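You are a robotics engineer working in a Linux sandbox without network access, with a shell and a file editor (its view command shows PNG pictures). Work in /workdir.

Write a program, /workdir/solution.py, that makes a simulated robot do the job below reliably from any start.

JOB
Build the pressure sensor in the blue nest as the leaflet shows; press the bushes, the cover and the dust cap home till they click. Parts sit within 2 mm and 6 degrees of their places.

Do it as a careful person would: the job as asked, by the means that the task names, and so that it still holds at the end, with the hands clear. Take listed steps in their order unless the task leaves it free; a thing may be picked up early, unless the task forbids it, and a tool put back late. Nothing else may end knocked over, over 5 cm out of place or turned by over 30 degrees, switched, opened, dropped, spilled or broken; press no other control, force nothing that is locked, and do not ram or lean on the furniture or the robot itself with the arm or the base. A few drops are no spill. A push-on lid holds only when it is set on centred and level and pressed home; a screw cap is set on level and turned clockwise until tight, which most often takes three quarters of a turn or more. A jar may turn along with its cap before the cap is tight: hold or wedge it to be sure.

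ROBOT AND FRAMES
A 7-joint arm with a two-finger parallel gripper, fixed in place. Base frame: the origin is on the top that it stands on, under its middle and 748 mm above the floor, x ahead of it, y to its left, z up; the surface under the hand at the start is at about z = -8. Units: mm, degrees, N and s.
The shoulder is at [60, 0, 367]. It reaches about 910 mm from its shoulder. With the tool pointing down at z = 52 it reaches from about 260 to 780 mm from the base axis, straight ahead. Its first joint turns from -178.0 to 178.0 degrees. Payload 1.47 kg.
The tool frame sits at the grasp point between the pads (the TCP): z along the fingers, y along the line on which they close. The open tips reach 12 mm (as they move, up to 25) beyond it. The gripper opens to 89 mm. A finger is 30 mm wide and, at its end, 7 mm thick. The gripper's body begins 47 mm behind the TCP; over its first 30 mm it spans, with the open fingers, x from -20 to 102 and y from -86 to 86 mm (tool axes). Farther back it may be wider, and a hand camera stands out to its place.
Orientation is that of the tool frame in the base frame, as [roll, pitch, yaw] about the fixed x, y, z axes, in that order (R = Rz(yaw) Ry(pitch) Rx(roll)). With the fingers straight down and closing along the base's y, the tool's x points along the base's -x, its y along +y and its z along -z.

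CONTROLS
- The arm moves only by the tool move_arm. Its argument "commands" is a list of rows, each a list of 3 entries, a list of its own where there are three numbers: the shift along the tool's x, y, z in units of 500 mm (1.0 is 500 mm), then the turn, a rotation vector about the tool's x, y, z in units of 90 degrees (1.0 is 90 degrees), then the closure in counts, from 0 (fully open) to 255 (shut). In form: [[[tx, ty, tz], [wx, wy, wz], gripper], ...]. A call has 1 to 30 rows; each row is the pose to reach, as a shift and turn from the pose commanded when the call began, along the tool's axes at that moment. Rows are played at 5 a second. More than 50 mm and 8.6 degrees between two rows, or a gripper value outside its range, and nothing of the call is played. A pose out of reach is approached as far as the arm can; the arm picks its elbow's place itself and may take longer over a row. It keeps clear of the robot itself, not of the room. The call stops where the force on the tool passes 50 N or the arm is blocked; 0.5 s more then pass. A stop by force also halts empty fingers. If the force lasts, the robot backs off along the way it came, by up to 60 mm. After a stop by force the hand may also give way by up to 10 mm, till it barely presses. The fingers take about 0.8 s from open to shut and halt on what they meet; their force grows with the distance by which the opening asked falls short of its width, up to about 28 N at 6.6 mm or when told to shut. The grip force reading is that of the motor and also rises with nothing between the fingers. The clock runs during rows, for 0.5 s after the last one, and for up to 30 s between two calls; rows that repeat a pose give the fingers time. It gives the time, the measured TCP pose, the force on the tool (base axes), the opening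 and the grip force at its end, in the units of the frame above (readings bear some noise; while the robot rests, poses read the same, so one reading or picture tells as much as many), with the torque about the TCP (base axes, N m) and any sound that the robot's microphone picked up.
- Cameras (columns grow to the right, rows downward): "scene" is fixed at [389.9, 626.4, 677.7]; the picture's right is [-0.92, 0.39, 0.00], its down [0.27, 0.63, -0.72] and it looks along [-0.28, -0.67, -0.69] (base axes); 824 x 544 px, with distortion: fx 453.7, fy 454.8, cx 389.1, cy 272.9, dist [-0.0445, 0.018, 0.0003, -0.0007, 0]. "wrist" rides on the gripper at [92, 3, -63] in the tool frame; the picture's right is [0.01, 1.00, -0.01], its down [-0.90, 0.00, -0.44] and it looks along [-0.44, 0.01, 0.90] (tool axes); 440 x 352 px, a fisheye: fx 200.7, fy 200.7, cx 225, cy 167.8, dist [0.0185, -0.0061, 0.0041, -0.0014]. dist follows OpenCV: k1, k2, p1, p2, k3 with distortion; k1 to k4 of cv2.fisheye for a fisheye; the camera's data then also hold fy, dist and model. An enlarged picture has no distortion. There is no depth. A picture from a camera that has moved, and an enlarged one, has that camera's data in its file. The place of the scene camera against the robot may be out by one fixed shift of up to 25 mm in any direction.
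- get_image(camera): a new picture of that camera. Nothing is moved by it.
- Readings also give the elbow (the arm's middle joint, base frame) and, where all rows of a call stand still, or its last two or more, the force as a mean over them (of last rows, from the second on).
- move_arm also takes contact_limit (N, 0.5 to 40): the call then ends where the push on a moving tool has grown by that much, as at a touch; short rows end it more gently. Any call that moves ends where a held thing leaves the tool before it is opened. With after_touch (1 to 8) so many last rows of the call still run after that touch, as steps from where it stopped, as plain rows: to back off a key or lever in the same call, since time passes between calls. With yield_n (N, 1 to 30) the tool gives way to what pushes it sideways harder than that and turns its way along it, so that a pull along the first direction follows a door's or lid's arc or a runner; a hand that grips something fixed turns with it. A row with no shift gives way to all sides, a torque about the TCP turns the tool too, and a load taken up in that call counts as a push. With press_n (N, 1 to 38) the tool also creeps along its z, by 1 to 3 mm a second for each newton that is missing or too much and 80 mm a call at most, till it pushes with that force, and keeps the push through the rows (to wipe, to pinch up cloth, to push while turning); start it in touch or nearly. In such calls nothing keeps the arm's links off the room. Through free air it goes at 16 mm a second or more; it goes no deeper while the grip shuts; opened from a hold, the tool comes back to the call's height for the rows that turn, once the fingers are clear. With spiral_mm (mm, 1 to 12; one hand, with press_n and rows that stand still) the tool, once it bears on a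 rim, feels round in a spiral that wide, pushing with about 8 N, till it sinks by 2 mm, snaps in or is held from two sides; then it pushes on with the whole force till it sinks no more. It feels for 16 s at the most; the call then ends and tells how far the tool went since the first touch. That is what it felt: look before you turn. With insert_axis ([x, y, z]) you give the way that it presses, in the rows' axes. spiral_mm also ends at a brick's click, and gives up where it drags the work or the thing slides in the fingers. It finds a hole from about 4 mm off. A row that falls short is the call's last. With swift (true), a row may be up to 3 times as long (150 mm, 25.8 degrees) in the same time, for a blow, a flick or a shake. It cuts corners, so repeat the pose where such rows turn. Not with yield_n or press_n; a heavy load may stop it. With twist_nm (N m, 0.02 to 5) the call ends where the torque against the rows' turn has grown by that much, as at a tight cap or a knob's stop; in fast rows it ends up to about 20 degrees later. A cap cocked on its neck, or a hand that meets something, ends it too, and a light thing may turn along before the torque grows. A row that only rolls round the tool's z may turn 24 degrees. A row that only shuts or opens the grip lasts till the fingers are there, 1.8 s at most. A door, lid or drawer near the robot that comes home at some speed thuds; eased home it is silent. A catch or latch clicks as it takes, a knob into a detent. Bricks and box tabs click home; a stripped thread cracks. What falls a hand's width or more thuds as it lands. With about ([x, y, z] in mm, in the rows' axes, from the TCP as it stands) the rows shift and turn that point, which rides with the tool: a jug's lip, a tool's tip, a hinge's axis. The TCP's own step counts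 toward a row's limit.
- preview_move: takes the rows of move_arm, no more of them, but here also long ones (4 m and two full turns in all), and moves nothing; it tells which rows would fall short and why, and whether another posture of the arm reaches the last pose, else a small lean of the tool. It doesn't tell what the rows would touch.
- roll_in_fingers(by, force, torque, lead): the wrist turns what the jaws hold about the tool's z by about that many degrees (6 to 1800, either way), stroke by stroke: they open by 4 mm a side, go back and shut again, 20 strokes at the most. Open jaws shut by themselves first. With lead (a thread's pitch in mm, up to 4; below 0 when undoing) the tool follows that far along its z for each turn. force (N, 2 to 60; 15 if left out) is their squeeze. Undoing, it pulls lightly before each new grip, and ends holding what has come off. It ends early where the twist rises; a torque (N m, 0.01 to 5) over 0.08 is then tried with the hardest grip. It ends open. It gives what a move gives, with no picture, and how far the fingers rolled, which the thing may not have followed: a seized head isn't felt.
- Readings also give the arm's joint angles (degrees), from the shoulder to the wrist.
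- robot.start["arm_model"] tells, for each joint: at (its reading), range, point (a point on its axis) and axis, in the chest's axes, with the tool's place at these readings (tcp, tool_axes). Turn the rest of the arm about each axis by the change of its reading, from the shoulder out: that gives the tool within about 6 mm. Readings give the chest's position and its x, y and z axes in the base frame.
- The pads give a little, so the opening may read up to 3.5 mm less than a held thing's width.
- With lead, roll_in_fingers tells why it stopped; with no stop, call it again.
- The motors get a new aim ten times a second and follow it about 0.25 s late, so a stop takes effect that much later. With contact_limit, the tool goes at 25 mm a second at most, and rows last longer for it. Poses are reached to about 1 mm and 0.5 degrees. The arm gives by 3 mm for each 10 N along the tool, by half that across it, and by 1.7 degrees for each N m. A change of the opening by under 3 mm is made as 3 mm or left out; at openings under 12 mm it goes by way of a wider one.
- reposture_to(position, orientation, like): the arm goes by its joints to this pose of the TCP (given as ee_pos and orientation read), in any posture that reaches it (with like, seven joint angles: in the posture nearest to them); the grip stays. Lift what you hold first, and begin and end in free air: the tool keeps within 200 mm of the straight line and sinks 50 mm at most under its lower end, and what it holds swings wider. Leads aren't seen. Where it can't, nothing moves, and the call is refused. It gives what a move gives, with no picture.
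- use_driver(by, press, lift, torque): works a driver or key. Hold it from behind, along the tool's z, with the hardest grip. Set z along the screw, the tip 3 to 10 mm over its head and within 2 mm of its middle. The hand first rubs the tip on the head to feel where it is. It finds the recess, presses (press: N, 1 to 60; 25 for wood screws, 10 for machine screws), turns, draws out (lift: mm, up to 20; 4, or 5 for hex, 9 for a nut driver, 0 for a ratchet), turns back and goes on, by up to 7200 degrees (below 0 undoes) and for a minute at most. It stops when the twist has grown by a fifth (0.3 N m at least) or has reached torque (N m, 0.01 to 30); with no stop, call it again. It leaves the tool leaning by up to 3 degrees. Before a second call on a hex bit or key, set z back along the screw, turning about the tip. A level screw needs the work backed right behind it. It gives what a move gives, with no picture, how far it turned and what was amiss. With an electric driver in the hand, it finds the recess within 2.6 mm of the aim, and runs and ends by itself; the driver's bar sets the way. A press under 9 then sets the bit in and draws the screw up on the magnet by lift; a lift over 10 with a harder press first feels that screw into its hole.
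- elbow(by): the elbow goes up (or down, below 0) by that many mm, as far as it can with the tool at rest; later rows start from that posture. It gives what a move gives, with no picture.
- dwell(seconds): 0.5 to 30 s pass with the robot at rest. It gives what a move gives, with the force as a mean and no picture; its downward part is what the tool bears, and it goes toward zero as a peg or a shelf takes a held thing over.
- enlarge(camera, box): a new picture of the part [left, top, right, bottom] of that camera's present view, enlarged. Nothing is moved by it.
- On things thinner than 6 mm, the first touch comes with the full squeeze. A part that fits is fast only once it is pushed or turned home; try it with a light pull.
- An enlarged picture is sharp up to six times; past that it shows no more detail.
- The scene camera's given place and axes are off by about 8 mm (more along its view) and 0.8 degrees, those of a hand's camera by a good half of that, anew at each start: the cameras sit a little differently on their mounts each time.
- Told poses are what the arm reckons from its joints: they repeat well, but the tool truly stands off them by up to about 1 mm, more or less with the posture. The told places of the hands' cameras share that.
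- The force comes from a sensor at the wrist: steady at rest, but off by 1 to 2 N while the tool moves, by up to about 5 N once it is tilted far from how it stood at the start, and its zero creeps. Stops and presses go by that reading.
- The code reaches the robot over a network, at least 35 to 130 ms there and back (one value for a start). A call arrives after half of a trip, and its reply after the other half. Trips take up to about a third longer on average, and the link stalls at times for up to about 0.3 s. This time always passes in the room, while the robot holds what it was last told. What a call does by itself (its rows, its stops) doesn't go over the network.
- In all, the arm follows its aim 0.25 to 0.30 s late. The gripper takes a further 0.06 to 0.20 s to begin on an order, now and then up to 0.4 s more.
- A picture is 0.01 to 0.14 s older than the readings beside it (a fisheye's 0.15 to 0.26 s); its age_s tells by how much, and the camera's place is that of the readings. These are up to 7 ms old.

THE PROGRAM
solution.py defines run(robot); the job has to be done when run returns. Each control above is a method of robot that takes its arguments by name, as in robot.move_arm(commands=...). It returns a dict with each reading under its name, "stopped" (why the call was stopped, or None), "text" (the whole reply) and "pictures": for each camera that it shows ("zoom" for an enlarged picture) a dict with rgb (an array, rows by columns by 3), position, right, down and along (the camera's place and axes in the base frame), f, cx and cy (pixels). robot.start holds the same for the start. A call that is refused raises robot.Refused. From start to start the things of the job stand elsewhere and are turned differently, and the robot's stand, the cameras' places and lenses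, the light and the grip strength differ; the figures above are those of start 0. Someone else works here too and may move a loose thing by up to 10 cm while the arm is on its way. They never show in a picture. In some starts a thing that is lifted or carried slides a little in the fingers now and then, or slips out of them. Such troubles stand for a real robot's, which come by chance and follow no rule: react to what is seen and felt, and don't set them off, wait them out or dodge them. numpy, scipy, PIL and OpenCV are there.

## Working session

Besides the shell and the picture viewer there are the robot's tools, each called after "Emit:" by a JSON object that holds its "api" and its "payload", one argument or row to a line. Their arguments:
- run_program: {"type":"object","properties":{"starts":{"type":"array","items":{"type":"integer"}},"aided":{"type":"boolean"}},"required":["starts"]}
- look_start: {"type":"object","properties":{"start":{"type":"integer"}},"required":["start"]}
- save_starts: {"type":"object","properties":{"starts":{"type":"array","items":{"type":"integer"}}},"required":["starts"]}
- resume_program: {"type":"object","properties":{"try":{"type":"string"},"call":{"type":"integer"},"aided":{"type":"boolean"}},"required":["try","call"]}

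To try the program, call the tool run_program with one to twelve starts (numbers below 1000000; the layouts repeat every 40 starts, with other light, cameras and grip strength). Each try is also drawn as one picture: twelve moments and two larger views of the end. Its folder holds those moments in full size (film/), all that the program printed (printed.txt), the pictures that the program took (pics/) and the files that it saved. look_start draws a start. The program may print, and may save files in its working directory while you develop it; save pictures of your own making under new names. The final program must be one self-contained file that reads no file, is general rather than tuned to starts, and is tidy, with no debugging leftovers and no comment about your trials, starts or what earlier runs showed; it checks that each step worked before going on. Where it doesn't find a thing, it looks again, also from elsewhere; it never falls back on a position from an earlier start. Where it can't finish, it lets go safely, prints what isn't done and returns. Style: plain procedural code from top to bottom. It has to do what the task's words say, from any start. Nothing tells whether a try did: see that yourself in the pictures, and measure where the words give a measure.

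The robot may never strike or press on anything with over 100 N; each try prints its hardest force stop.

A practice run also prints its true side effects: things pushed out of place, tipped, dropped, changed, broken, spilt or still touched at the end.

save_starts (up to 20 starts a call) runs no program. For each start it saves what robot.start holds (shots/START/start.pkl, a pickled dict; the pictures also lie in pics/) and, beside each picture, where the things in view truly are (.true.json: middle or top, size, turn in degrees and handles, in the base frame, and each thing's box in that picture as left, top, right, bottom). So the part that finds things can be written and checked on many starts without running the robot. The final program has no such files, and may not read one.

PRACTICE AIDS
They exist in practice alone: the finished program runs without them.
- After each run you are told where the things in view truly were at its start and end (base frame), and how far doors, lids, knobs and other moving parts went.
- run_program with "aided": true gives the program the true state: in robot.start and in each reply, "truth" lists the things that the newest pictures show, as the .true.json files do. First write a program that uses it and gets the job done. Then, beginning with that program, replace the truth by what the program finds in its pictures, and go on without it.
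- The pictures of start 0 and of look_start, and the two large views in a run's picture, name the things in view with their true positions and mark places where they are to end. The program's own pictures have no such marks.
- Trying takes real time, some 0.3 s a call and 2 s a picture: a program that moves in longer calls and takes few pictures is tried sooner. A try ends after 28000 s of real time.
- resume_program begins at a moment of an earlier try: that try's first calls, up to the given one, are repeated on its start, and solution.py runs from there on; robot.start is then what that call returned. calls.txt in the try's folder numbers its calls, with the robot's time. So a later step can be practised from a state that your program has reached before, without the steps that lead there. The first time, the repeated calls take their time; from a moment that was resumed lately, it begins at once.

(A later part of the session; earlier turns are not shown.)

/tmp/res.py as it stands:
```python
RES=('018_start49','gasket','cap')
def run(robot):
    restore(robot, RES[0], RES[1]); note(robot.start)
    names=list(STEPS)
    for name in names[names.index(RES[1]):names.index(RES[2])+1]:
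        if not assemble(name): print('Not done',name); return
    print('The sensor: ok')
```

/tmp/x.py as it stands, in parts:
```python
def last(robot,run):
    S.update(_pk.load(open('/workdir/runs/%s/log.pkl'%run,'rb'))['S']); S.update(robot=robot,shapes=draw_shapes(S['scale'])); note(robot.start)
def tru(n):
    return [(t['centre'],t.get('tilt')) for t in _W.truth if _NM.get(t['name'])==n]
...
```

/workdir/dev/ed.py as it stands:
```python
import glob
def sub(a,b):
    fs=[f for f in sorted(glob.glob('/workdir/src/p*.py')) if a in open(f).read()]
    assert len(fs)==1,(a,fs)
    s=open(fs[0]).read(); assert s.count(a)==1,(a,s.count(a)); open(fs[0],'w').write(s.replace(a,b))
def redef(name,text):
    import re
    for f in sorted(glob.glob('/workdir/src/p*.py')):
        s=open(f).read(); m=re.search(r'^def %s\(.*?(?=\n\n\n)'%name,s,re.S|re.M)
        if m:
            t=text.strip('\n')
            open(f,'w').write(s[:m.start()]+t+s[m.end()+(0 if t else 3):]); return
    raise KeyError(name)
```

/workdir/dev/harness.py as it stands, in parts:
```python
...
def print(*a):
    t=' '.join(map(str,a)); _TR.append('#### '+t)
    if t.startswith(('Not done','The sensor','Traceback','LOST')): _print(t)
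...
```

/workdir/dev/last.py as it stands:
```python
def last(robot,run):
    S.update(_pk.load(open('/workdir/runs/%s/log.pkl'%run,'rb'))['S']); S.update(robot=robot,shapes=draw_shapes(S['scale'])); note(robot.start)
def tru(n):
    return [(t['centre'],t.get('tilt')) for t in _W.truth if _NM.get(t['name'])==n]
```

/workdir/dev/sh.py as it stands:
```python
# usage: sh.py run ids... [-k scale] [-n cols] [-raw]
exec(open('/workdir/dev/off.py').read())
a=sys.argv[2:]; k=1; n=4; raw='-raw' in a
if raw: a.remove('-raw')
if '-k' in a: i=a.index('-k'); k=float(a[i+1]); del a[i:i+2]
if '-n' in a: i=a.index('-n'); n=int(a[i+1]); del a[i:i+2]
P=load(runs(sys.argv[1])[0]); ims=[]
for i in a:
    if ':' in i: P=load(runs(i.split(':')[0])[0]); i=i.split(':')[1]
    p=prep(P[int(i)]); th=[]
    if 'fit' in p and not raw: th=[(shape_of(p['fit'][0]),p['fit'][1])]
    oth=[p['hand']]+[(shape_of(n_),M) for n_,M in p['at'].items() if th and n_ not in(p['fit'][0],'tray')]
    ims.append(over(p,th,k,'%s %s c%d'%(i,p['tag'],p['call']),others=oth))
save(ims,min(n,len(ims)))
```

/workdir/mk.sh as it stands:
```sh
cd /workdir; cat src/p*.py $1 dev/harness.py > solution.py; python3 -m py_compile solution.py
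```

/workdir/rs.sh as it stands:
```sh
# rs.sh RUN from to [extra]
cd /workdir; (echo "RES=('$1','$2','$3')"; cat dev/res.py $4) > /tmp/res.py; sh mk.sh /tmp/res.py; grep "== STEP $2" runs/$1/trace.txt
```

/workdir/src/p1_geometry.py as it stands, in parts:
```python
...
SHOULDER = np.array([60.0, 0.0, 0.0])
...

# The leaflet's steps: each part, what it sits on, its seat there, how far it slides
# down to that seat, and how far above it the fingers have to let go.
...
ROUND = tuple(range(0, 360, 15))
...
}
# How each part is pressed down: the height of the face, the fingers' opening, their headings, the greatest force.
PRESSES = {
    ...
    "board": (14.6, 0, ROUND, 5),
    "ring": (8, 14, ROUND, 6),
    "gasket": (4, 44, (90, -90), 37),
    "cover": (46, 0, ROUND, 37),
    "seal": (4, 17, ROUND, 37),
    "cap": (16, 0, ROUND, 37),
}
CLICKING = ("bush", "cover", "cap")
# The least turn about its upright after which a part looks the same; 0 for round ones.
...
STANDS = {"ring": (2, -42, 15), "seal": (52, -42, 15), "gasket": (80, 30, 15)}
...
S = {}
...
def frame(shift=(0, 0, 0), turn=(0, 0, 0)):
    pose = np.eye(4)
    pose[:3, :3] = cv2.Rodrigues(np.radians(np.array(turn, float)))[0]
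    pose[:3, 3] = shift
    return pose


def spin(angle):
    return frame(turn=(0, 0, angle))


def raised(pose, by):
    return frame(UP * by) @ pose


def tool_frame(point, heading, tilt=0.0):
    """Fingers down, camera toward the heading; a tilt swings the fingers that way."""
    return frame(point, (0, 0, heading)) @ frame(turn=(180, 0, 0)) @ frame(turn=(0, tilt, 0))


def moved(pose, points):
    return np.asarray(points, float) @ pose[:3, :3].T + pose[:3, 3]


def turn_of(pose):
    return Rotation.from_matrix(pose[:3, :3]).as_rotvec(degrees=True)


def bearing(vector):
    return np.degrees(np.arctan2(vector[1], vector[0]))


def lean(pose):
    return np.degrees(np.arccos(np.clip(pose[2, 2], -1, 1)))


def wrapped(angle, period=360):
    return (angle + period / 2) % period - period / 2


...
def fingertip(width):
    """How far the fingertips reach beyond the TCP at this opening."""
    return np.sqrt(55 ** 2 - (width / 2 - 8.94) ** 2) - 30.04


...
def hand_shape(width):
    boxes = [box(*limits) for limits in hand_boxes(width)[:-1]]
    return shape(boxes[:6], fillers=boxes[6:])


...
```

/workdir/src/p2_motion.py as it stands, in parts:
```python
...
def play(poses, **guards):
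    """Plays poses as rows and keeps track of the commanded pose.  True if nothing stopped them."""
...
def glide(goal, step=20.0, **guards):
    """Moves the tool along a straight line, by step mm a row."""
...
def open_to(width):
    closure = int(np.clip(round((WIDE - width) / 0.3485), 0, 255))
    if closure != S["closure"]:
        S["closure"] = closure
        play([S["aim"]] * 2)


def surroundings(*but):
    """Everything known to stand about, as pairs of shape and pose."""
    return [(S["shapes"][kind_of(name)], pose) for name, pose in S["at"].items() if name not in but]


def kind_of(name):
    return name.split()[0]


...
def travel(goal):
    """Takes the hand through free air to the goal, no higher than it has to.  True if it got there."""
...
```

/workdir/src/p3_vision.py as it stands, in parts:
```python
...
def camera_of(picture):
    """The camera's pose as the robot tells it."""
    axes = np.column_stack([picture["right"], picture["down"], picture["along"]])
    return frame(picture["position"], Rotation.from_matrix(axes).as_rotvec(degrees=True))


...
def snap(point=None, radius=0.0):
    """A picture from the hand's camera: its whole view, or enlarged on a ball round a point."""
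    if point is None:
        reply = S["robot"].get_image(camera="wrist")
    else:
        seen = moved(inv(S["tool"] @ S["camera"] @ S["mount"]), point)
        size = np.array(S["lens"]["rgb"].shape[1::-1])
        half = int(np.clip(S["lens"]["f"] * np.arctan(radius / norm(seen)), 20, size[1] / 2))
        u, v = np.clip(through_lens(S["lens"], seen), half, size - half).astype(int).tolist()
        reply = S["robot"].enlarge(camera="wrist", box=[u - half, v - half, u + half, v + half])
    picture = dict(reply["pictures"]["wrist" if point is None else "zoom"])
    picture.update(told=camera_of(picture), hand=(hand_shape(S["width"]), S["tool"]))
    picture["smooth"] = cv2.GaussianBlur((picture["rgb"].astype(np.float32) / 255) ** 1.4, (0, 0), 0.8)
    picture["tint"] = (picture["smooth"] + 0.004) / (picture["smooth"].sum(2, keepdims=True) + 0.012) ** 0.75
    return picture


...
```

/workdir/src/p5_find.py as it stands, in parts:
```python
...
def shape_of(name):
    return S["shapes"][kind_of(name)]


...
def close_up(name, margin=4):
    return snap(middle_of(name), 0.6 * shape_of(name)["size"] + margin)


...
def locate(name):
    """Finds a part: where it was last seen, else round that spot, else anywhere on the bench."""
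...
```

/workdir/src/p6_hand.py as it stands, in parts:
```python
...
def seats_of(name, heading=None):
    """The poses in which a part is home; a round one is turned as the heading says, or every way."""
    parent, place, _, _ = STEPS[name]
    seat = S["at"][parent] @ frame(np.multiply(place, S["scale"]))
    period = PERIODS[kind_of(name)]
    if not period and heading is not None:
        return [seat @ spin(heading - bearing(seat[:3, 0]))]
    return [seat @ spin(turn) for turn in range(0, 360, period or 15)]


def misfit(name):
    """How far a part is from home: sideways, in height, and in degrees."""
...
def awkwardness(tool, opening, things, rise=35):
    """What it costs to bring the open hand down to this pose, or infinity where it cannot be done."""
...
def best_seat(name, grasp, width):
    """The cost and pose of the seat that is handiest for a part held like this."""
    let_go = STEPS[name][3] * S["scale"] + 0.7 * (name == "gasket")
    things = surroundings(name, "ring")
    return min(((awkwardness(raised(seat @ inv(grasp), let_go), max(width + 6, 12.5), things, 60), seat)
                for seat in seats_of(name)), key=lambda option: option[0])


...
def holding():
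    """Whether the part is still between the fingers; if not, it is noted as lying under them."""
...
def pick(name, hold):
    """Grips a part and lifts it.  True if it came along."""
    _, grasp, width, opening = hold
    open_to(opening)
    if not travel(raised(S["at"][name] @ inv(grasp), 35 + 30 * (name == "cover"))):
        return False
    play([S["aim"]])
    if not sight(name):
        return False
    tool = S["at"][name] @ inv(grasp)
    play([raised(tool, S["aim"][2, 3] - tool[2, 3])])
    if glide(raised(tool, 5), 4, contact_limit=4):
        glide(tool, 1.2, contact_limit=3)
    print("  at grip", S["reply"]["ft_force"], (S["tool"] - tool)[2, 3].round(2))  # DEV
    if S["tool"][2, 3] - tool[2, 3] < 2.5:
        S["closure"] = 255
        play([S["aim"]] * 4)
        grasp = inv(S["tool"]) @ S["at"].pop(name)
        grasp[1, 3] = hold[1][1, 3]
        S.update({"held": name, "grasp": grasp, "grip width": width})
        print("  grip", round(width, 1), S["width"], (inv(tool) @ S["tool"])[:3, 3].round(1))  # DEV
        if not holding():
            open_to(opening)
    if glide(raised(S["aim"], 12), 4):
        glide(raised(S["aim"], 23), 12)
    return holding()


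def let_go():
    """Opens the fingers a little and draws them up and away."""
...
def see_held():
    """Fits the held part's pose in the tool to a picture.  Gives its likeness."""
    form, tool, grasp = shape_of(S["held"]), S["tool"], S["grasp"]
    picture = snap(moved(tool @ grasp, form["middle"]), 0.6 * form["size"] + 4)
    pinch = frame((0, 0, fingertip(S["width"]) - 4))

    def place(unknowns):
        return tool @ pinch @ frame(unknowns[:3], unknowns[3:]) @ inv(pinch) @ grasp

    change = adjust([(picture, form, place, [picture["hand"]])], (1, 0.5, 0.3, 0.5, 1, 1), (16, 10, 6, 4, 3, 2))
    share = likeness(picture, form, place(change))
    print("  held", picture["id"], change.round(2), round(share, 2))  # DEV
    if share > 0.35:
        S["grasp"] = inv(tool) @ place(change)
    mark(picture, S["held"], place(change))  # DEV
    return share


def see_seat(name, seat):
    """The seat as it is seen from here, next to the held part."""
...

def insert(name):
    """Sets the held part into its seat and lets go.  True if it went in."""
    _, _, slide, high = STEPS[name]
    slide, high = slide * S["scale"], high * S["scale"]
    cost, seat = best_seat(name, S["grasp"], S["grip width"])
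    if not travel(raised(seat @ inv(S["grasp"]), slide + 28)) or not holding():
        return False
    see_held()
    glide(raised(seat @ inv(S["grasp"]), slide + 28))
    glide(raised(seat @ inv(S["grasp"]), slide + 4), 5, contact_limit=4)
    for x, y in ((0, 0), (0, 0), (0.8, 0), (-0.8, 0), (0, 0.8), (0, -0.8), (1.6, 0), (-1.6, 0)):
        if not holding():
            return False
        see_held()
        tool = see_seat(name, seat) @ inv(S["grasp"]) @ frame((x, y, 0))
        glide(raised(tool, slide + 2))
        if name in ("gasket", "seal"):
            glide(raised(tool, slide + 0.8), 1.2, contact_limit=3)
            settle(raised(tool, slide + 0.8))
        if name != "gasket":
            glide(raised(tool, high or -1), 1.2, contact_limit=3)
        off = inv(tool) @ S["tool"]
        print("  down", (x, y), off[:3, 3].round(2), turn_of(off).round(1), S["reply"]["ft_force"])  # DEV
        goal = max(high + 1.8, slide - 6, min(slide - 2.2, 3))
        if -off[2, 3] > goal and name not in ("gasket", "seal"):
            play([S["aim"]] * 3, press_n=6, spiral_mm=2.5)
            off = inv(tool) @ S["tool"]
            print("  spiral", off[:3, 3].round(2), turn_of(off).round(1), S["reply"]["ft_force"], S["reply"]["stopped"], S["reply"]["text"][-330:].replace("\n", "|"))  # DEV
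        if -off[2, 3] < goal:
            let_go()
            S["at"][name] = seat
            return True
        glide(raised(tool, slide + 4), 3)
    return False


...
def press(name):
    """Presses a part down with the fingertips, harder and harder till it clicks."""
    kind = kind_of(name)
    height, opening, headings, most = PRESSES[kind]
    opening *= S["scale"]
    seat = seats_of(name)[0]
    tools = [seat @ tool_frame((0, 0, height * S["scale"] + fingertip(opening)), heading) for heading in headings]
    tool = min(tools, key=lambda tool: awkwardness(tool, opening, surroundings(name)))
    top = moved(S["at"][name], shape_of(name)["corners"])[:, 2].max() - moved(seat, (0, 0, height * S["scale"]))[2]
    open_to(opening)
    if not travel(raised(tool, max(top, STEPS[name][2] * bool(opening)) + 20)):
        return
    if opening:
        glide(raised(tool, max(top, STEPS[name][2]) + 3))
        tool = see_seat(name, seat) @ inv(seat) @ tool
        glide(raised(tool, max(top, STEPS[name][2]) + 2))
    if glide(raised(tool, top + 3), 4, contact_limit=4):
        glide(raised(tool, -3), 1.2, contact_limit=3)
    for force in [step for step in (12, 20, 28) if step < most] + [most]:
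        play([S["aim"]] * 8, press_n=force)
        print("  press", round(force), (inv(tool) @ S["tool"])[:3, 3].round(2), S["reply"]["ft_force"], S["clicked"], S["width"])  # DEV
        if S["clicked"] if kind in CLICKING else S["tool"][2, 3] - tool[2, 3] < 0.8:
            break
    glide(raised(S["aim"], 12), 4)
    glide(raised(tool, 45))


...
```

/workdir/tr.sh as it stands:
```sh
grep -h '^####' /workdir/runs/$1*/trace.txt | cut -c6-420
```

```bash
cd /workdir && sh tr.sh 024;  cat dev/last.py - > /tmp/x.py <<'E'
def screw(seat,h0,h1,pitch,**g):
    hs=np.linspace(h0,h1,int(abs(h1-h0)/pitch)+2)
    tw=[abs((8*i+72)%96-48)-24 for i in range(len(hs))]
    a0=turn_of(inv(seat)@S['aim']@S['grasp'])[2]
    return play([raised(seat@spin(a0+a),h)@inv(S['grasp']) for h,a in zip(hs,tw)],**g)
def run(robot):
    last(robot,'021_start49')
    k=S['scale']; cost,seat0=best_seat('seal',S['grasp'],S['grip width']); sl=23.4*k
    for x,y in ((0,0),(0.7,0),(-0.7,0),(0,0.7),(0,-0.7)):
        see_held(); seat=frame((x,y,0))@see_seat('seal',seat0); tool=seat@inv(S['grasp'])
        glide(raised(tool,sl+1))
        ok=screw(seat,sl+1,sl-5,0.3,contact_limit=5); print(x,y,ok,(inv(seat)@S['tool']@S['grasp'])[:3,3].round(2),S['reply']['ft_force'])
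        if ok: ok=screw(seat,sl-5,1,0.8,contact_limit=5); print(x,y,ok,(inv(seat)@S['tool']@S['grasp'])[:3,3].round(2),S['reply']['ft_force'])
        close_up('cover'); print(tru('seal'),tru('housing'))
        h=(inv(seat)@S['tool']@S['grasp'])[2,3]
        screw(seat,h,sl+4,1.0); glide(raised(seat0@inv(S['grasp']),sl+4))
E
sh mk.sh /tmp/x.py
```

```text
3.867784791949156
3 [-0.16  0.6  -2.07] [-0.8, -0.6, 3.6] [-0.07, 0.02, 0.03] 0.0
[([327.0, 3.0, 62.0], 14)] [([319.0, -6.0, 14.0], 0)]
6 [ 0.43  0.74 -1.77] [-0.3, -2.8, 6.6] [-0.04, 0.07, 0.04] 0.0
[([327.0, 4.0, 62.0], 12)] [([319.0, -5.0, 14.0], 0)]
10 [ 1.01  1.08 -1.47] [-0.8, -2.3, 8.9] [-0.09, 0.12, 0.04] 0.0
[([327.0, 3.0, 62.0], 11)] [([319.0, -6.0, 14.0], 0)]
15 [1.74 0.62 0.03] [-1.7, -1.1, 15.9] [-0.05, 0.07, 0.08] 0.0
[([327.0, 4.0, 61.0], 4)] [([319.0, -6.0, 14.0], 0)]
  see [4] 1.0 lean 3.7 err [-1.7 -0.7 -0.5] tilt 4
  seat 5 [ 0.86 -0.16 -0.15] -0.34 0.81
(np.float64(0.7115023752608524), np.float64(16.43697089116472), np.float64(3.692484578162414))
```

Emit:
{"api": "resume_program", "payload": {
  "try": "021_start49",
  "call": 477,
  "aided": true
}}

```text
start 49: the program ran to its end; ended at 619 s after 35 calls; force stops 0; side effects: ws ring is still touched; picture: runs/025_start49/film.png
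truly, at the start (base frame, mm): open housing middle [232.0, 213.0, 3.0], turned 2.0 degrees; contact block middle [349.0, 108.0, 0.0], turned 121.0 degrees; circuit board middle [432.0, 40.0, -2.0], turned 75.0 degrees; gel ring middle [534.0, -252.0, 9.0], turned -33.0 degrees; cover gasket middle [633.0, -239.0, 7.0], turned -41.0 degrees; stem seal middle [573.0, -277.0, 7.0], turned -46.0 degrees; stem cover middle [38.0, 287.0, 13.0], turned -142.0 degrees; flanged bush middle [404.0, -67.0, 0.0], turned -146.0 degrees; flanged bush middle [301.0, -249.0, 0.0], turned 162.0 degrees; dust cap middle [610.0, -44.0, -1.0], turned 40.0 degrees; leaflet middle [605.0, 236.0, 124.0], turned -40.0 degrees; kitting board middle [554.0, -219.0, 0.0], turned -33.0 degrees
truly, at the end (base frame, mm): open housing middle [319.0, -6.0, 14.0], turned -41.0 degrees; cover gasket middle [327.0, 4.0, 19.0], turned -41.0 degrees; stem seal middle [328.0, 2.0, 71.0], turned 121.0 degrees; stem cover middle [326.0, 3.0, 43.0], turned 138.0 degrees; flanged bush middle [299.0, 28.0, 12.0], turned -172.0 degrees; flanged bush middle [354.0, -21.0, 12.0], turned 157.0 degrees; dust cap middle [610.0, -44.0, -1.0], turned 40.0 degrees; kitting board middle [557.0, -217.0, 0.0], turned -32.0 degrees; leaflet middle [605.0, 236.0, 124.0], turned -40.0 degrees
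real 89 cpu 1
```

```bash
cd /workdir && sh tr.sh 025
```

```text
  held 0 [-0.11 -0.27  0.09 -0.01  0.15  0.05] 0.87
  seat 1 [ 0.72 -0.38  0.33] 0.07 0.73
0 0 False [ 0.41 -0.51 20.13] [-0.6, 0.1, 2.7]
[([328.0, 3.0, 65.0], 0)] [([319.0, -6.0, 14.0], 0)]
  held 3 [ 0.05  0.11 -0.13  0.02 -0.66 -0.01] 0.95
  seat 4 [0.66 0.25 0.38] 0.27 0.72
0.7 0 False [ 0.58 -0.67 21.15] [-0.2, 0.3, 0.3]
[([329.0, 3.0, 66.0], 1)] [([319.0, -6.0, 14.0], 0)]
  held 6 [ 0.48 -0.23  0.25 -0.07 -0.43  0.17] 0.88
  seat 7 [1.14 0.49 0.26] 0.18 0.61
-0.7 0 False [ 0.64 -1.08 18.51] [-0.4, 0.5, 1.4]
[([327.0, 3.0, 64.0], 0)] [([319.0, -6.0, 14.0], 0)]
  held 9 [-0.47  0.42 -0.03 -0.07 -0.26  0.  ] 0.9
  seat 10 [0.1  1.47 0.17] 0.93 0.75
0 0.7 False [-0.16 -0.91 18.18] [-0.6, 0.6, 0.5]
[([327.0, 4.0, 63.0], 0)] [([319.0, -6.0, 14.0], 0)]
  held 12 [ 0.54 -0.04  0.13 -0.14 -0.02  0.06] 0.89
  seat 13 [0.12 1.52 0.33] 0.57 0.66
0 -0.7 False [ 1.18 -0.4  18.76] [-0.8, 0.8, 0.7]
[([327.0, 3.0, 64.0], 0)] [([319.0, -6.0, 14.0], 0)]
```

```bash
cd /workdir && tail -1 runs/024*/calls.txt; cat dev/last.py - > /tmp/x.py <<'E'
def run(robot):
    last(robot,'024_start49'); k=S['scale']; seat=seats_of('seal')[0]
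    w=15*k+1.2
    tool=tool_frame(moved(seat,(0,0,4*k+fingertip(w))),0)
    open_to(w); travel(raised(tool,45)); glide(raised(tool,25)); tool=see_seat('seal',seat)@inv(seat)@tool; glide(raised(tool,23)); glide(raised(tool,-2),1.2,contact_limit=2)
    for f in (3,6,10,15,20,26,32,37):
        play([S['aim']]*8,press_n=f); print(f,(inv(tool)@S['tool'])[:3,3].round(2),S['reply']['ft_force'],S['reply']['torque'],S['width'])
        close_up('seal',10); print(tru('seal'),tru('housing'))
        if S['tool'][2,3]-tool[2,3]<.3: break
    open_to(w+8); glide(raised(tool,40)); S['at']['seal']=seats_of('seal')[0]; locate('seal'); print(misfit('seal'))
E
sh mk.sh /tmp/x.py
```

```text
517 618.7 s enlarge
```

Emit:
{"api": "resume_program", "payload": {
  "try": "024_start49",
  "call": 517,
  "aided": true
}}

```text
start 49: the program ran to its end; ended at 646 s after 24 calls; force stops 0; side effects: none; picture: runs/026_start49/film.png
truly, at the start (base frame, mm): open housing middle [232.0, 213.0, 3.0], turned 2.0 degrees; contact block middle [349.0, 108.0, 0.0], turned 121.0 degrees; circuit board middle [432.0, 40.0, -2.0], turned 75.0 degrees; gel ring middle [534.0, -252.0, 9.0], turned -33.0 degrees; cover gasket middle [633.0, -239.0, 7.0], turned -41.0 degrees; stem seal middle [573.0, -277.0, 7.0], turned -46.0 degrees; stem cover middle [38.0, 287.0, 13.0], turned -142.0 degrees; flanged bush middle [404.0, -67.0, 0.0], turned -146.0 degrees; flanged bush middle [301.0, -249.0, 0.0], turned 162.0 degrees; dust cap middle [610.0, -44.0, -1.0], turned 40.0 degrees; leaflet middle [605.0, 236.0, 124.0], turned -40.0 degrees; kitting board middle [554.0, -219.0, 0.0], turned -33.0 degrees
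truly, at the end (base frame, mm): open housing middle [319.0, -5.0, 14.0], turned -42.0 degrees; cover gasket middle [327.0, 4.0, 19.0], turned -42.0 degrees; stem seal middle [327.0, 4.0, 44.0], turned -32.0 degrees; stem cover middle [327.0, 3.0, 43.0], turned 138.0 degrees; flanged bush middle [299.0, 28.0, 12.0], turned -173.0 degrees; flanged bush middle [354.0, -21.0, 12.0], turned 156.0 degrees; dust cap middle [610.0, -44.0, -1.0], turned 40.0 degrees; kitting board middle [557.0, -217.0, 0.0], turned -32.0 degrees; leaflet middle [605.0, 236.0, 124.0], turned -40.0 degrees
real 50 cpu 1
```

```bash
cd /workdir && sh tr.sh 026; python3 dev/sh.py 026 0 1 2 3 -k 1 -n 4
```

```text
  seat 0 [ 0.5  -0.37  0.1 ] -0.46 0.75
3 [  0.08   0.18 -17.48] [-0.6, 0.2, 3.2] [0.02, 0.06, 0.03] 14.9
[([327.0, 4.0, 61.0], 4)] [([318.0, -6.0, 14.0], 0)]
6 [  0.18   0.18 -17.38] [-1.2, 0.2, 4.0] [-0.01, 0.02, 0.03] 14.9
[([327.0, 4.0, 61.0], 3)] [([319.0, -6.0, 14.0], 0)]
10 [  0.38   0.07 -17.18] [-2.8, 0.1, 10.0] [-0.02, 0.11, 0.02] 14.9
[([327.0, 4.0, 61.0], 3)] [([319.0, -6.0, 14.0], 0)]
15 [  0.58  -0.03 -16.78] [-4.5, 0.0, 14.7] [-0.03, 0.12, 0.04] 15.1
[([327.0, 4.0, 61.0], 1)] [([319.0, -6.0, 14.0], 0)]
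20 [  0.68   0.27 -13.08] [-3.8, -0.6, 17.0] [-0.04, 0.07, 0.01] 15.1
[([327.0, 3.0, 57.0], 1)] [([319.0, -6.0, 14.0], 0)]
26 [0.58 0.07 0.22] [-4.1, -0.9, 18.7] [-0.04, 0.06, 0.04] 15.7
[([327.0, 3.0, 44.0], 0)] [([319.0, -6.0, 14.0], 0)]
  see [7] 0.96 lean 0.6 err [-1.5 -0.5 -0.7] tilt 0
  seat 8 [ 0.67 -0.42 -0.14] -0.11 0.85
(np.float64(0.2451100249503962), np.float64(-0.8013616788831683), np.float64(0.5955887759573272))
```

View /workdir/view/s.png

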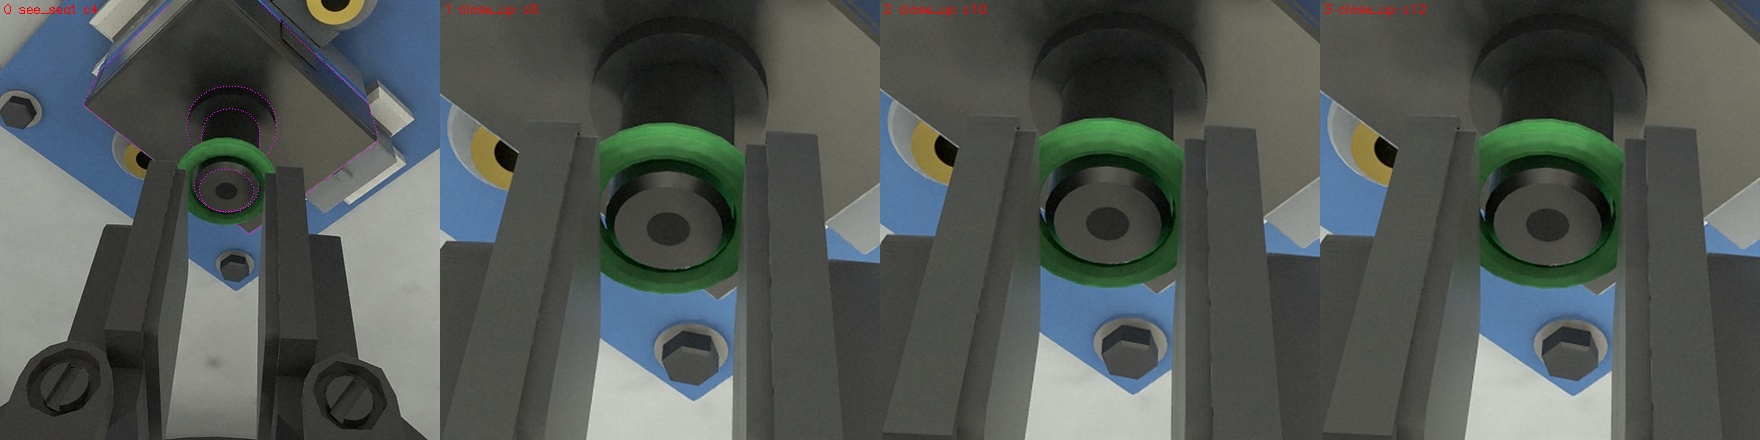

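```bash
cd /workdir && python3 - <<'E'
exec(open('/workdir/dev/ed.py').read())
redef('settle','')
s=open('src/p1_geometry.py').read()
a=s.index('# The leaflet\'s steps'); b=s.index('ROUND =')
s=s[:a]+'''# The leaflet's steps: each part, what it sits on, its seat there, and three heights over that seat: where the
# part begins to enter, how low the fingers can take it, and how low it has to be before they may let go.
STEPS = {
    "housing": ("nest", (0, 12, 0), 7, -1, 3),
    "bush 1": ("housing", (40, 0, 1), 13, 5.5, 8.5),
    "bush 2": ("housing", (-40, 0, 1), 13, 5.5, 8.5),
    "block": ("housing", (0, -19, 13), 7, 2.7, 4.7),
    "board": ("housing", (0, 6, 20), 5, -1, 2.8),
    "ring": ("board", (0, 0, 1.6), 13, 2.2, 10),
    "gasket": ("housing", (0, 0, 16), 9, 9.6, 11),
    "cover": ("housing", (0, 0, 20), 5, -1, 3),
    "seal": ("cover", (0, 0, 22.6), 23.4, 18, 22.4),
    "cap": ("cover", (0, 0, 33), 13, -1, 9),
}
'''+s[b:]
open('src/p1_geometry.py','w').write(s)
sub('parent, place, _, _ = STEPS[name]','parent, place = STEPS[name][:2]')
sub('''STEPS[name][3] * S["scale"] + 0.7 * (name == "gasket")''','''max(STEPS[name][3], 0) * S["scale"]''')
sub('''    picture.update(told=camera_of(picture), hand=(hand_shape(S["width"]), S["tool"]))
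''','''    tool = frame(picture["position"] - (S["tool"] @ S["camera"])[:3, 3]) @ S["tool"]
    picture.update(told=camera_of(picture), hand=(hand_shape(S["width"]), tool))
''')
sub('''    form, tool, grasp = shape_of(S["held"]), S["tool"], S["grasp"]
    picture = snap(moved(tool @ grasp, form["middle"]), 0.6 * form["size"] + 4)
''','''    form, grasp = shape_of(S["held"]), S["grasp"]
    picture = snap(moved(S["tool"] @ grasp, form["middle"]), 0.6 * form["size"] + 4)
    tool = picture["hand"][1]
''')
redef('insert','''
def insert(name):
    """Sets the held part into its seat and lets go.  True if it went in."""
    entry, lowest, enough = np.multiply(STEPS[name][2:], S["scale"])
    cost, seat = best_seat(name, S["grasp"], S["grip width"])
    if not travel(raised(seat @ inv(S["grasp"]), entry + 28)) or not holding():
        return False
    see_held()
    glide(raised(seat @ inv(S["grasp"]), entry + 28))
    glide(raised(seat @ inv(S["grasp"]), entry + 4), 5, contact_limit=4)
    for x, y in ((0, 0), (0, 0), (0.8, 0), (-0.8, 0), (0, 0.8), (0, -0.8), (1.6, 0), (-1.6, 0)):
        if not holding():
            return False
        see_held()
        tool = see_seat(name, seat) @ inv(S["grasp"]) @ frame((x, y, 0))
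        glide(raised(tool, entry + 2))
        glide(raised(tool, lowest), 1.2, contact_limit=3)
        off = inv(tool) @ S["tool"]  # DEV
        print("  down", (x, y), off[:3, 3].round(2), turn_of(off).round(1), S["reply"]["ft_force"])  # DEV
        if S["tool"][2, 3] - tool[2, 3] > enough and name not in STANDS:
            play([S["aim"]] * 3, press_n=6, spiral_mm=2.5)
            off = inv(tool) @ S["tool"]  # DEV
            print("  spiral", off[:3, 3].round(2), turn_of(off).round(1), S["reply"]["ft_force"], S["reply"]["stopped"], S["reply"]["text"][-330:].replace("\\n", "|"))  # DEV
        if S["tool"][2, 3] - tool[2, 3] < enough:
            let_go()
            S["at"][name] = seat
            return True
        glide(raised(tool, entry + 4), 3)
    return False
''')
s=open('src/p6_hand.py').read()
a=s.index('    for force in [step'); b=s.index('    glide(raised(S["aim"], 12), 4)\n    glide(raised(tool, 45))')
s=s[:a]+'''    force = min(12, most)
    for _ in range(12):
        before = S["tool"][2, 3]
        play([S["aim"]] * 8, press_n=force)
        print("  press", round(force), (inv(tool) @ S["tool"])[:3, 3].round(2), S["reply"]["ft_force"], S["clicked"], S["width"])  # DEV
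        down = S["clicked"] if kind in CLICKING else S["tool"][2, 3] - tool[2, 3] < 1
        if down and kind in CLICKING or before - S["tool"][2, 3] < 0.4 and (down or force == most):
            break
        force = force if down else min(force + 7, most)
    open_to(opening and opening + 7)
'''+s[b:]
open('src/p6_hand.py','w').write(s)
s=open('src/p1_geometry.py').read()
s=s.replace(', 37),',', 38),').replace('"seal": (4, 17,','"seal": (4, 16.8,').replace('(8, 14, ROUND, 6)','(8, 14, ROUND, 20)')
open('src/p1_geometry.py','w').write(s)
E
sh rs.sh 021_start49 seal cap
```

```text
#### == STEP seal call 88
```

Emit:
{"api": "resume_program", "payload": {
  "try": "021_start49",
  "call": 396,
  "aided": true
}}

```text
start 49: the program ran to its end; ended at 702 s after 168 calls; force stops 0; side effects: none; picture: runs/027_start49/film.png
truly, at the start (base frame, mm): open housing middle [232.0, 213.0, 3.0], turned 2.0 degrees; contact block middle [349.0, 108.0, 0.0], turned 121.0 degrees; circuit board middle [432.0, 40.0, -2.0], turned 75.0 degrees; gel ring middle [534.0, -252.0, 9.0], turned -33.0 degrees; cover gasket middle [633.0, -239.0, 7.0], turned -41.0 degrees; stem seal middle [573.0, -277.0, 7.0], turned -46.0 degrees; stem cover middle [38.0, 287.0, 13.0], turned -142.0 degrees; flanged bush middle [404.0, -67.0, 0.0], turned -146.0 degrees; flanged bush middle [301.0, -249.0, 0.0], turned 162.0 degrees; dust cap middle [610.0, -44.0, -1.0], turned 40.0 degrees; leaflet middle [605.0, 236.0, 124.0], turned -40.0 degrees; kitting board middle [554.0, -219.0, 0.0], turned -33.0 degrees
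truly, at the end (base frame, mm): open housing middle [319.0, -6.0, 14.0], turned -42.0 degrees; cover gasket middle [327.0, 3.0, 19.0], turned -42.0 degrees; stem seal middle [327.0, 3.0, 44.0], turned -27.0 degrees; stem cover middle [327.0, 3.0, 43.0], turned 138.0 degrees; flanged bush middle [299.0, 28.0, 12.0], turned -173.0 degrees; flanged bush middle [354.0, -22.0, 12.0], turned 156.0 degrees; dust cap middle [327.0, 3.0, 59.0], turned 42.0 degrees; kitting board middle [557.0, -217.0, 0.0], turned -32.0 degrees; leaflet middle [605.0, 236.0, 124.0], turned -40.0 degrees
The sensor: ok
real 278 cpu 12
```

```bash
cd /workdir && sh tr.sh 027
```

```text
== STEP seal call 0
  see [0] 1.0 lean 0.0 err [-0.7  0.2 -0. ] tilt 0
seal misfit [374.5 -37.2   0. ] t 496.0
  see [1] 1.0 lean 0.0 err [-0.4  0.1 -0.1] tilt 0
  at grip [0.0, 0.1, 0.2] 0.31
  grip 22.2 21.9 [ 0.2 -0.2 -0.3]
  held 2 [-0.28  0.28  0.25  0.52 -0.17 -0.2 ] 0.94
  held 3 [-0.17 -0.05  0.11  0.19 -0.15 -0.17] 0.9
  seat 4 [-0.24 -0.13  0.26] -0.14 0.75
  down (0, 0) [  0.61   0.05 -19.61] [0.2 0.1 0.1] [-0.1, 0.8, 0.6]
  see [5] 1.0 lean 0.2 err [-1.6  0.2 -0.6] tilt 0
  seat 6 [ 0.32 -0.05  0.11] 0.04 0.77
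seal misfit [ 0.3 19.5  0.2] t 525.3
  seat 7 [0.15 0.06 0.31] -0.1 0.73
  press 12 [  0.72   0.28 -19.98] [-2.6, -0.4, 12.4] False 15.9
  press 19 [  1.13  -0.1  -18.68] [-4.7, -0.4, 18.5] False 15.9
  press 26 [  1.42   0.22 -17.98] [-6.9, -0.4, 25.6] False 16.7
  press 33 [  1.52   0.12 -17.78] [-7.3, -0.9, 30.6] False 16.7
  press 38 [  1.74  -0.17 -17.58] [-10.0, -0.8, 39.9] False 17.6
  see [8] 0.99 lean 19.9 err [-1.2 -0.5 -0.7] tilt 20
  seat 9 [ 0.57  0.4  -0.2 ] 0.06 0.82
seal misfit [ 0.5 16.2 19.9] t 550.8
  seat 10 [0.62 0.36 0.28] -0.12 0.69
  press 12 [  0.5    0.89 -18.05] [-3.8, -0.5, 12.3] False 16.5
  press 19 [  0.71   0.8  -17.85] [-4.5, -2.5, 18.5] False 16.5
  press 26 [  0.81   0.81 -17.65] [-6.8, -2.8, 25.1] False 16.7
  press 33 [  0.63   0.3  -17.25] [-8.6, -1.0, 31.6] False 17.3
  press 38 [ 0.15 -0.12 -3.45] [-5.6, 0.7, 19.7] False 15.9
  press 38 [ 0.35 -0.11  0.05] [-10.2, 0.3, 36.1] False 17.3
  press 38 [ 0.35 -0.11  0.05] [-10.4, 0.5, 36.0] False 17.3
  see [11] 0.71 lean 26.6 err [ 2.8 -0.1  5.8] tilt 0
  seat 12 [ 0.96  0.2  -0.32] 0.07 0.81
seal misfit [ 3.2  5.8 26.7] t 581.5
  see [13] 0.43 lean 16.9 err [3.9 3.9 2.5] tilt 0
  see [14] 0.79 lean 20.9 err [ 0.7 -0.   0.7] tilt 0
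  seat 15 [ 0.99  0.13 -0.18] 0.05 0.84
seal misfit [ 1.1  0.8 20.9] t 588.7
  seat 16 [0.93 0.45 0.26] -0.13 0.85
  press 12 [ 0.32  0.31 -0.43] [-3.1, 0.4, 10.3] False 15.7
  see [17] 0.86 lean 21.2 err [0.6 0.3 0.4] tilt 0
  seat 18 [ 1.09 -0.35 -0.12] 0.09 0.83
seal misfit [ 0.8  0.5 21.2] t 607.6
  seat 19 [ 0.89 -0.6   0.35] -0.14 0.79
  press 12 [ 0.22 -0.05 -0.32] [-2.6, -0.1, 10.6] False 15.7
  see [20] 0.87 lean 20.5 err [ 0.5 -0.7  0. ] tilt 0
  seat 21 [ 1.03 -0.37 -0.06] 0.08 0.8
seal misfit [ 0.9  0.2 20.5] t 625.5
  see [22] 0.47 lean 17.1 err [ 4.6 -0.9  1.9] tilt 0
  see [23] 0.84 lean 19.1 err [ 0.5 -0.5  0.5] tilt 0
  seat 24 [ 0.83 -0.62 -0.04] 0.13 0.81
seal misfit [ 1.1  0.7 19.1] t 634.3
  seat 25 [ 1.16 -0.14  0.27] -0.11 0.8
  press 12 [ 0.53  0.12 -0.14] [-3.4, 0.5, 10.7] False 15.7
  see [26] 0.97 lean 0.4 err [-1.5 -0.2 -0.7] tilt 0
  seat 27 [ 0.8  -0.02 -0.2 ] 0.07 0.83
seal misfit [ 0.3 -0.8  0.4] t 652.6
== STEP cap call 129
  see [28] 0.77 lean 0.0 err [-0.9  0.2  0. ] tilt 0
cap misfit [287.9 -60.3   0. ] t 656.0
  see [29] 0.83 lean 0.0 err [-0.7  0.4 -0.1] tilt 0
  at grip [0.2, 0.4, 0.3] -0.34
  grip 18.8 18.4 [0.5 0.  0.3]
  held 30 [-0.11  0.24  0.08  0.09  0.19  0.3 ] 0.88
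  held 31 [-0.02  0.13  0.01 -0.03 -0.01  0.4 ] 0.87
  seat 32 [0.79 0.19 0.25] -0.05 0.84
  down (0, 0) [ 0.49  0.42 -1.62] [ 0.2  0.1 -0.1] [-0.4, 0.6, 1.5]
  see [33] 0.74 lean 0.3 err [-0.6 -0.4 -0.4] tilt 0
  seat 34 [ 1.28  0.06 -0.38] 0.11 0.86
cap misfit [0.3 1.3 0.3] t 686.8
   ! 162 [325.6, 3.1, 90.6] None snap
  press 12 [ 0.59 -0.17  0.31] [-2.7, -0.3, 11.6] True 0.0
  see [35] 0.76 lean 0.2 err [-1.1 -0.4  0.3] tilt 0
  seat 36 [ 0.9   0.27 -0.28] 0.11 0.88
cap misfit [ 0.1 -0.   0.3] t 701.3
The sensor: ok
```

```bash
cd /workdir && python3 - <<'E'
exec(open('/workdir/dev/ed.py').read())
s=open('src/p1_geometry.py').read()
a=s.index('# How each part is pressed'); b=s.index('CLICKING =')
s=s[:a]+'''# The pushes that take each part home: the height over its seat at which the fingertips end, their opening,
# their headings, and the greatest force.
PUSHES = {
    "housing": [(20, 0, (90, -90), 8)],
    "bush": [(17, 0, ROUND, 38)],
    "block": [(18.4, 0, ROUND, 12)],
    "board": [(14.6, 0, ROUND, 5)],
    "ring": [(8, 14, ROUND, 19)],
    "gasket": [(4, 44, (90, -90), 38)],
    "cover": [(46, 0, ROUND, 38)],
    "seal": [(23.4, 0, ROUND, 38), (4, 16.3, ROUND, 38)],
    "cap": [(16, 0, ROUND, 38)],
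}
'''+s[b:]
open('src/p1_geometry.py','w').write(s)
redef('press','''
def push(floor, most, clicking):
    """Pushes down, harder and harder, till there is a click or the tool has come to rest at the floor height."""
    force = min(12, most)
    for _ in range(12):
        before = S["tool"][2, 3]
        play([S["aim"]] * 8, press_n=force)
        print("  press", round(force), round(S["tool"][2, 3] - floor, 2), S["reply"]["ft_force"], S["clicked"], S["width"])  # DEV
        down, still = S["tool"][2, 3] < floor + 1 and not clicking, S["tool"][2, 3] > before - 0.4
        if clicking and S["clicked"] or still and (down or force == most):
            break
        force = force if down else min(force + 7, most)


def press(name):
    """Presses a part that has entered its seat down with the fingertips."""
    seat, pose = seats_of(name)[0], S["at"][name]
    top = moved(inv(seat) @ pose, shape_of(name)["corners"])[:, 2].max()
    tipping = bearing(pose[:3, 2] if lean(pose) > 5 else seat[:3, 3] - SHOULDER)
    for height, opening, headings, most in PUSHES[kind_of(name)]:
        height, opening = height * S["scale"], opening * S["scale"]
        if top < height - 3:
            continue
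        tools = [seat @ tool_frame((0, 0, height + fingertip(opening)), heading) for heading in headings]
        if name == "seal" and opening:
            # A ring can tip between two fingers, but not toward one of them.
            tools = [tool for tool in tools if abs(wrapped(bearing(tool[:3, 1]) - tipping, 180)) < 16]
        tool = min(tools, key=lambda tool: awkwardness(tool, opening, surroundings(name)))
        clear = max(top, STEPS[name][2] * S["scale"] * bool(opening)) - height + 3
        open_to(opening)
        if not travel(raised(tool, clear + 17)):
            return
        if glide(raised(tool, clear), 4, contact_limit=4):
            if opening:
                tool = see_seat(name, seat) @ inv(seat) @ tool
                glide(raised(tool, clear - 1))
            glide(raised(tool, -3), 1.2, contact_limit=3)
        push(tool[2, 3], most, kind_of(name) in CLICKING)
        open_to(opening and opening + 7)
        glide(raised(S["aim"], 12), 4)
        glide(raised(tool, clear + 20))
    S["at"][name] = seat
''')
E
sh mk.sh
```

```text
(no output)
```

Emit:
{"api": "run_program", "payload": {
  "starts": [80,81,82,83,84,85],
  "aided": true
}}

```text
start 80: the program ran to its end; ended at 552 s after 434 calls; force stops 0; side effects: none; picture: runs/028_start80/film.png
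truly, at the start (base frame, mm): open housing middle [117.0, 282.0, 5.0], turned 3.0 degrees; contact block middle [437.0, 53.0, 2.0], turned 15.0 degrees; circuit board middle [377.0, 358.0, 0.0], turned 43.0 degrees; gel ring middle [576.0, 177.0, 12.0], turned 4.0 degrees; cover gasket middle [652.0, 261.0, 10.0], turned 3.0 degrees; stem seal middle [630.0, 181.0, 10.0], turned -179.0 degrees; stem cover middle [62.0, 382.0, 17.0], turned -80.0 degrees; flanged bush middle [615.0, 126.0, 1.0], turned -106.0 degrees; flanged bush middle [257.0, 72.0, 1.0], turned -156.0 degrees; dust cap middle [627.0, 59.0, 1.0], turned -141.0 degrees; kitting board middle [571.0, 222.0, 2.0], turned 4.0 degrees
truly, at the end (base frame, mm): open housing middle [291.0, 218.0, 18.0], turned -2.0 degrees; cover gasket middle [292.0, 232.0, 24.0], turned -2.0 degrees; stem seal middle [292.0, 233.0, 54.0], turned -153.0 degrees; stem cover middle [292.0, 232.0, 51.0], turned 178.0 degrees; flanged bush middle [335.0, 230.0, 15.0], turned -121.0 degrees; flanged bush middle [249.0, 234.0, 15.0], turned -171.0 degrees; dust cap middle [292.0, 232.0, 71.0], turned -100.0 degrees; kitting board middle [571.0, 222.0, 2.0], turned 4.0 degrees; leaflet middle [191.0, 583.0, 125.0], turned -11.0 degrees
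The sensor is built.
real 650 cpu 26

start 81: the program ran to its end; ended at 547 s after 433 calls; force stops 0; side effects: none; picture: runs/028_start81/film.png
truly, at the start (base frame, mm): open housing middle [294.0, 65.0, 7.0], turned 129.0 degrees; contact block middle [393.0, -218.0, 4.0], turned 110.0 degrees; circuit board middle [643.0, -92.0, 2.0], turned -101.0 degrees; gel ring middle [596.0, -314.0, 14.0], turned -41.0 degrees; cover gasket middle [707.0, -306.0, 12.0], turned -36.0 degrees; stem seal middle [636.0, -349.0, 12.0], turned 136.0 degrees; stem cover middle [219.0, 225.0, 19.0], turned 176.0 degrees; flanged bush middle [598.0, 5.0, 3.0], turned 36.0 degrees; flanged bush middle [480.0, 25.0, 3.0], turned 39.0 degrees; dust cap middle [605.0, -386.0, 3.0], turned -75.0 degrees; leaflet middle [684.0, 108.0, 127.0], turned -50.0 degrees; kitting board middle [624.0, -278.0, 4.0], turned -41.0 degrees
truly, at the end (base frame, mm): open housing middle [437.0, -95.0, 20.0], turned -48.0 degrees; cover gasket middle [448.0, -85.0, 26.0], turned 132.0 degrees; stem seal middle [448.0, -86.0, 55.0], turned 147.0 degrees; stem cover middle [448.0, -85.0, 53.0], turned 132.0 degrees; flanged bush middle [476.0, -117.0, 17.0], turned 108.0 degrees; flanged bush middle [419.0, -54.0, 17.0], turned -16.0 degrees; dust cap middle [448.0, -85.0, 72.0], turned -139.0 degrees; leaflet middle [684.0, 108.0, 127.0], turned -50.0 degrees; kitting board middle [624.0, -279.0, 4.0], turned -41.0 degrees
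The sensor is built.
real 642 cpu 26

start 82: the program ran to its end; ended at 611 s after 465 calls; force stops 0; side effects: none; picture: runs/028_start82/film.png
truly, at the start (base frame, mm): open housing middle [253.0, 123.0, 7.0], turned 142.0 degrees; contact block middle [376.0, 357.0, 3.0], turned -164.0 degrees; circuit board middle [755.0, 319.0, 1.0], turned 167.0 degrees; gel ring middle [565.0, 207.0, 14.0], turned 2.0 degrees; cover gasket middle [644.0, 280.0, 11.0], turned -161.0 degrees; stem seal middle [616.0, 209.0, 11.0], turned 8.0 degrees; stem cover middle [162.0, 357.0, 18.0], turned 10.0 degrees; flanged bush middle [349.0, 76.0, 3.0], turned -177.0 degrees; flanged bush middle [634.0, 102.0, 3.0], turned 147.0 degrees; dust cap middle [386.0, 165.0, 2.0], turned 31.0 degrees; kitting board middle [561.0, 251.0, 3.0], turned 2.0 degrees
truly, at the end (base frame, mm): open housing middle [291.0, 250.0, 19.0], turned -1.0 degrees; cover gasket middle [291.0, 264.0, 25.0], turned 179.0 degrees; stem seal middle [291.0, 264.0, 53.0], turned 35.0 degrees; stem cover middle [291.0, 264.0, 51.0], turned -1.0 degrees; flanged bush middle [250.0, 265.0, 16.0], turned 164.0 degrees; flanged bush middle [332.0, 263.0, 16.0], turned 128.0 degrees; dust cap middle [291.0, 264.0, 70.0], turned 90.0 degrees; kitting board middle [561.0, 251.0, 3.0], turned 2.0 degrees; leaflet middle [385.0, 574.0, 127.0], turned 0.0 degrees
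The sensor is built.
real 660 cpu 30

start 83: the program ran to its end; ended at 590 s after 396 calls; force stops 0; side effects: ws cover is still touched; picture: runs/028_start83/film.png
truly, at the start (base frame, mm): open housing middle [333.0, 357.0, 6.0], turned 43.0 degrees; contact block middle [451.0, 376.0, 3.0], turned 143.0 degrees; circuit board middle [561.0, 387.0, 1.0], turned 166.0 degrees; gel ring middle [572.0, 209.0, 13.0], turned -7.0 degrees; cover gasket middle [667.0, 273.0, 11.0], turned -19.0 degrees; stem seal middle [624.0, 202.0, 11.0], turned -5.0 degrees; stem cover middle [171.0, 224.0, 17.0], turned -96.0 degrees; flanged bush middle [621.0, 35.0, 2.0], turned -76.0 degrees; flanged bush middle [792.0, 189.0, 2.0], turned -27.0 degrees; dust cap middle [561.0, 53.0, 1.0], turned -175.0 degrees; leaflet middle [355.0, 583.0, 126.0], turned -10.0 degrees; kitting board middle [575.0, 253.0, 2.0], turned -7.0 degrees
truly, at the end (base frame, mm): open housing middle [334.0, 240.0, 19.0], turned 0.0 degrees; cover gasket middle [334.0, 254.0, 25.0], turned 0.0 degrees; stem seal middle [624.0, 202.0, 11.0], turned -5.0 degrees; stem cover middle [332.0, 254.0, 56.0], turned -179.0 degrees; flanged bush middle [377.0, 254.0, 16.0], turned -79.0 degrees; flanged bush middle [292.0, 254.0, 16.0], turned -66.0 degrees; dust cap middle [561.0, 53.0, 1.0], turned -175.0 degrees; kitting board middle [575.0, 253.0, 2.0], turned -7.0 degrees; leaflet middle [355.0, 583.0, 126.0], turned -10.0 degrees
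Not done: the cover could not be fitted, nor what follows it.
real 896 cpu 26

start 84: the program ran to its end; ended at 346 s after 270 calls; force stops 0; side effects: none; picture: runs/028_start84/film.png
truly, at the start (base frame, mm): open housing middle [76.0, 306.0, 10.0], turned 87.0 degrees; contact block middle [155.0, 433.0, 7.0], turned 37.0 degrees; circuit board middle [482.0, 118.0, 5.0], turned -115.0 degrees; gel ring middle [562.0, 290.0, 17.0], turned -2.0 degrees; cover gasket middle [645.0, 359.0, 15.0], turned -8.0 degrees; stem seal middle [613.0, 288.0, 15.0], turned 175.0 degrees; stem cover middle [47.0, 430.0, 21.0], turned -107.0 degrees; flanged bush middle [134.0, 374.0, 6.0], turned -152.0 degrees; flanged bush middle [284.0, 418.0, 6.0], turned -70.0 degrees; dust cap middle [357.0, 361.0, 5.0], turned 18.0 degrees; leaflet middle [120.0, 594.0, 130.0], turned -3.0 degrees
truly, at the end (base frame, mm): open housing middle [251.0, 273.0, 22.0], turned 0.0 degrees; contact block middle [251.0, 267.0, 32.0], turned 180.0 degrees; circuit board middle [251.0, 293.0, 38.0], turned 0.0 degrees; gel ring middle [251.0, 292.0, 36.0], turned 60.0 degrees; cover gasket middle [252.0, 287.0, 36.0], turned 0.0 degrees; stem seal middle [615.0, 291.0, 15.0], turned 176.0 degrees; stem cover middle [47.0, 430.0, 21.0], turned -107.0 degrees; flanged bush middle [210.0, 287.0, 19.0], turned 130.0 degrees; flanged bush middle [293.0, 287.0, 19.0], turned -100.0 degrees; dust cap middle [357.0, 361.0, 5.0], turned 18.0 degrees; leaflet middle [120.0, 594.0, 130.0], turned -3.0 degrees; kitting board middle [562.0, 335.0, 6.0], turned -1.0 degrees
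Not done: the gasket could not be fitted, nor what follows it.
real 354 cpu 19

start 85: the program ran to its end; ended at 430 s after 360 calls; force stops 0; side effects: none; picture: runs/028_start85/film.png
truly, at the start (base frame, mm): open housing middle [357.0, 8.0, 7.0], turned -169.0 degrees; contact block middle [446.0, -483.0, 3.0], turned 62.0 degrees; circuit board middle [319.0, -388.0, 2.0], turned -36.0 degrees; gel ring middle [502.0, -400.0, 13.0], turned -62.0 degrees; cover gasket middle [597.0, -432.0, 11.0], turned 129.0 degrees; stem seal middle [526.0, -443.0, 11.0], turned -81.0 degrees; stem cover middle [251.0, 87.0, 17.0], turned 127.0 degrees; flanged bush middle [769.0, -275.0, 3.0], turned -114.0 degrees; flanged bush middle [275.0, -283.0, 3.0], turned -158.0 degrees; dust cap middle [551.0, -384.0, 10.0], turned 144.0 degrees; kitting board middle [538.0, -378.0, 3.0], turned -62.0 degrees
truly, at the end (base frame, mm): open housing middle [353.0, -163.0, 19.0], turned -51.0 degrees; contact block middle [348.0, -167.0, 28.0], turned 130.0 degrees; circuit board middle [367.0, -151.0, 33.0], turned -51.0 degrees; gel ring middle [367.0, -152.0, 31.0], turned 28.0 degrees; cover gasket middle [363.0, -155.0, 25.0], turned 130.0 degrees; stem seal middle [526.0, -443.0, 11.0], turned -81.0 degrees; stem cover middle [251.0, 87.0, 17.0], turned 127.0 degrees; flanged bush middle [388.0, -185.0, 16.0], turned 180.0 degrees; flanged bush middle [338.0, -124.0, 16.0], turned -146.0 degrees; dust cap middle [551.0, -384.0, 10.0], turned 144.0 degrees; leaflet middle [578.0, 113.0, 127.0], turned -47.0 degrees
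Not done: the cover could not be fitted, nor what follows it.
real 485 cpu 31
```

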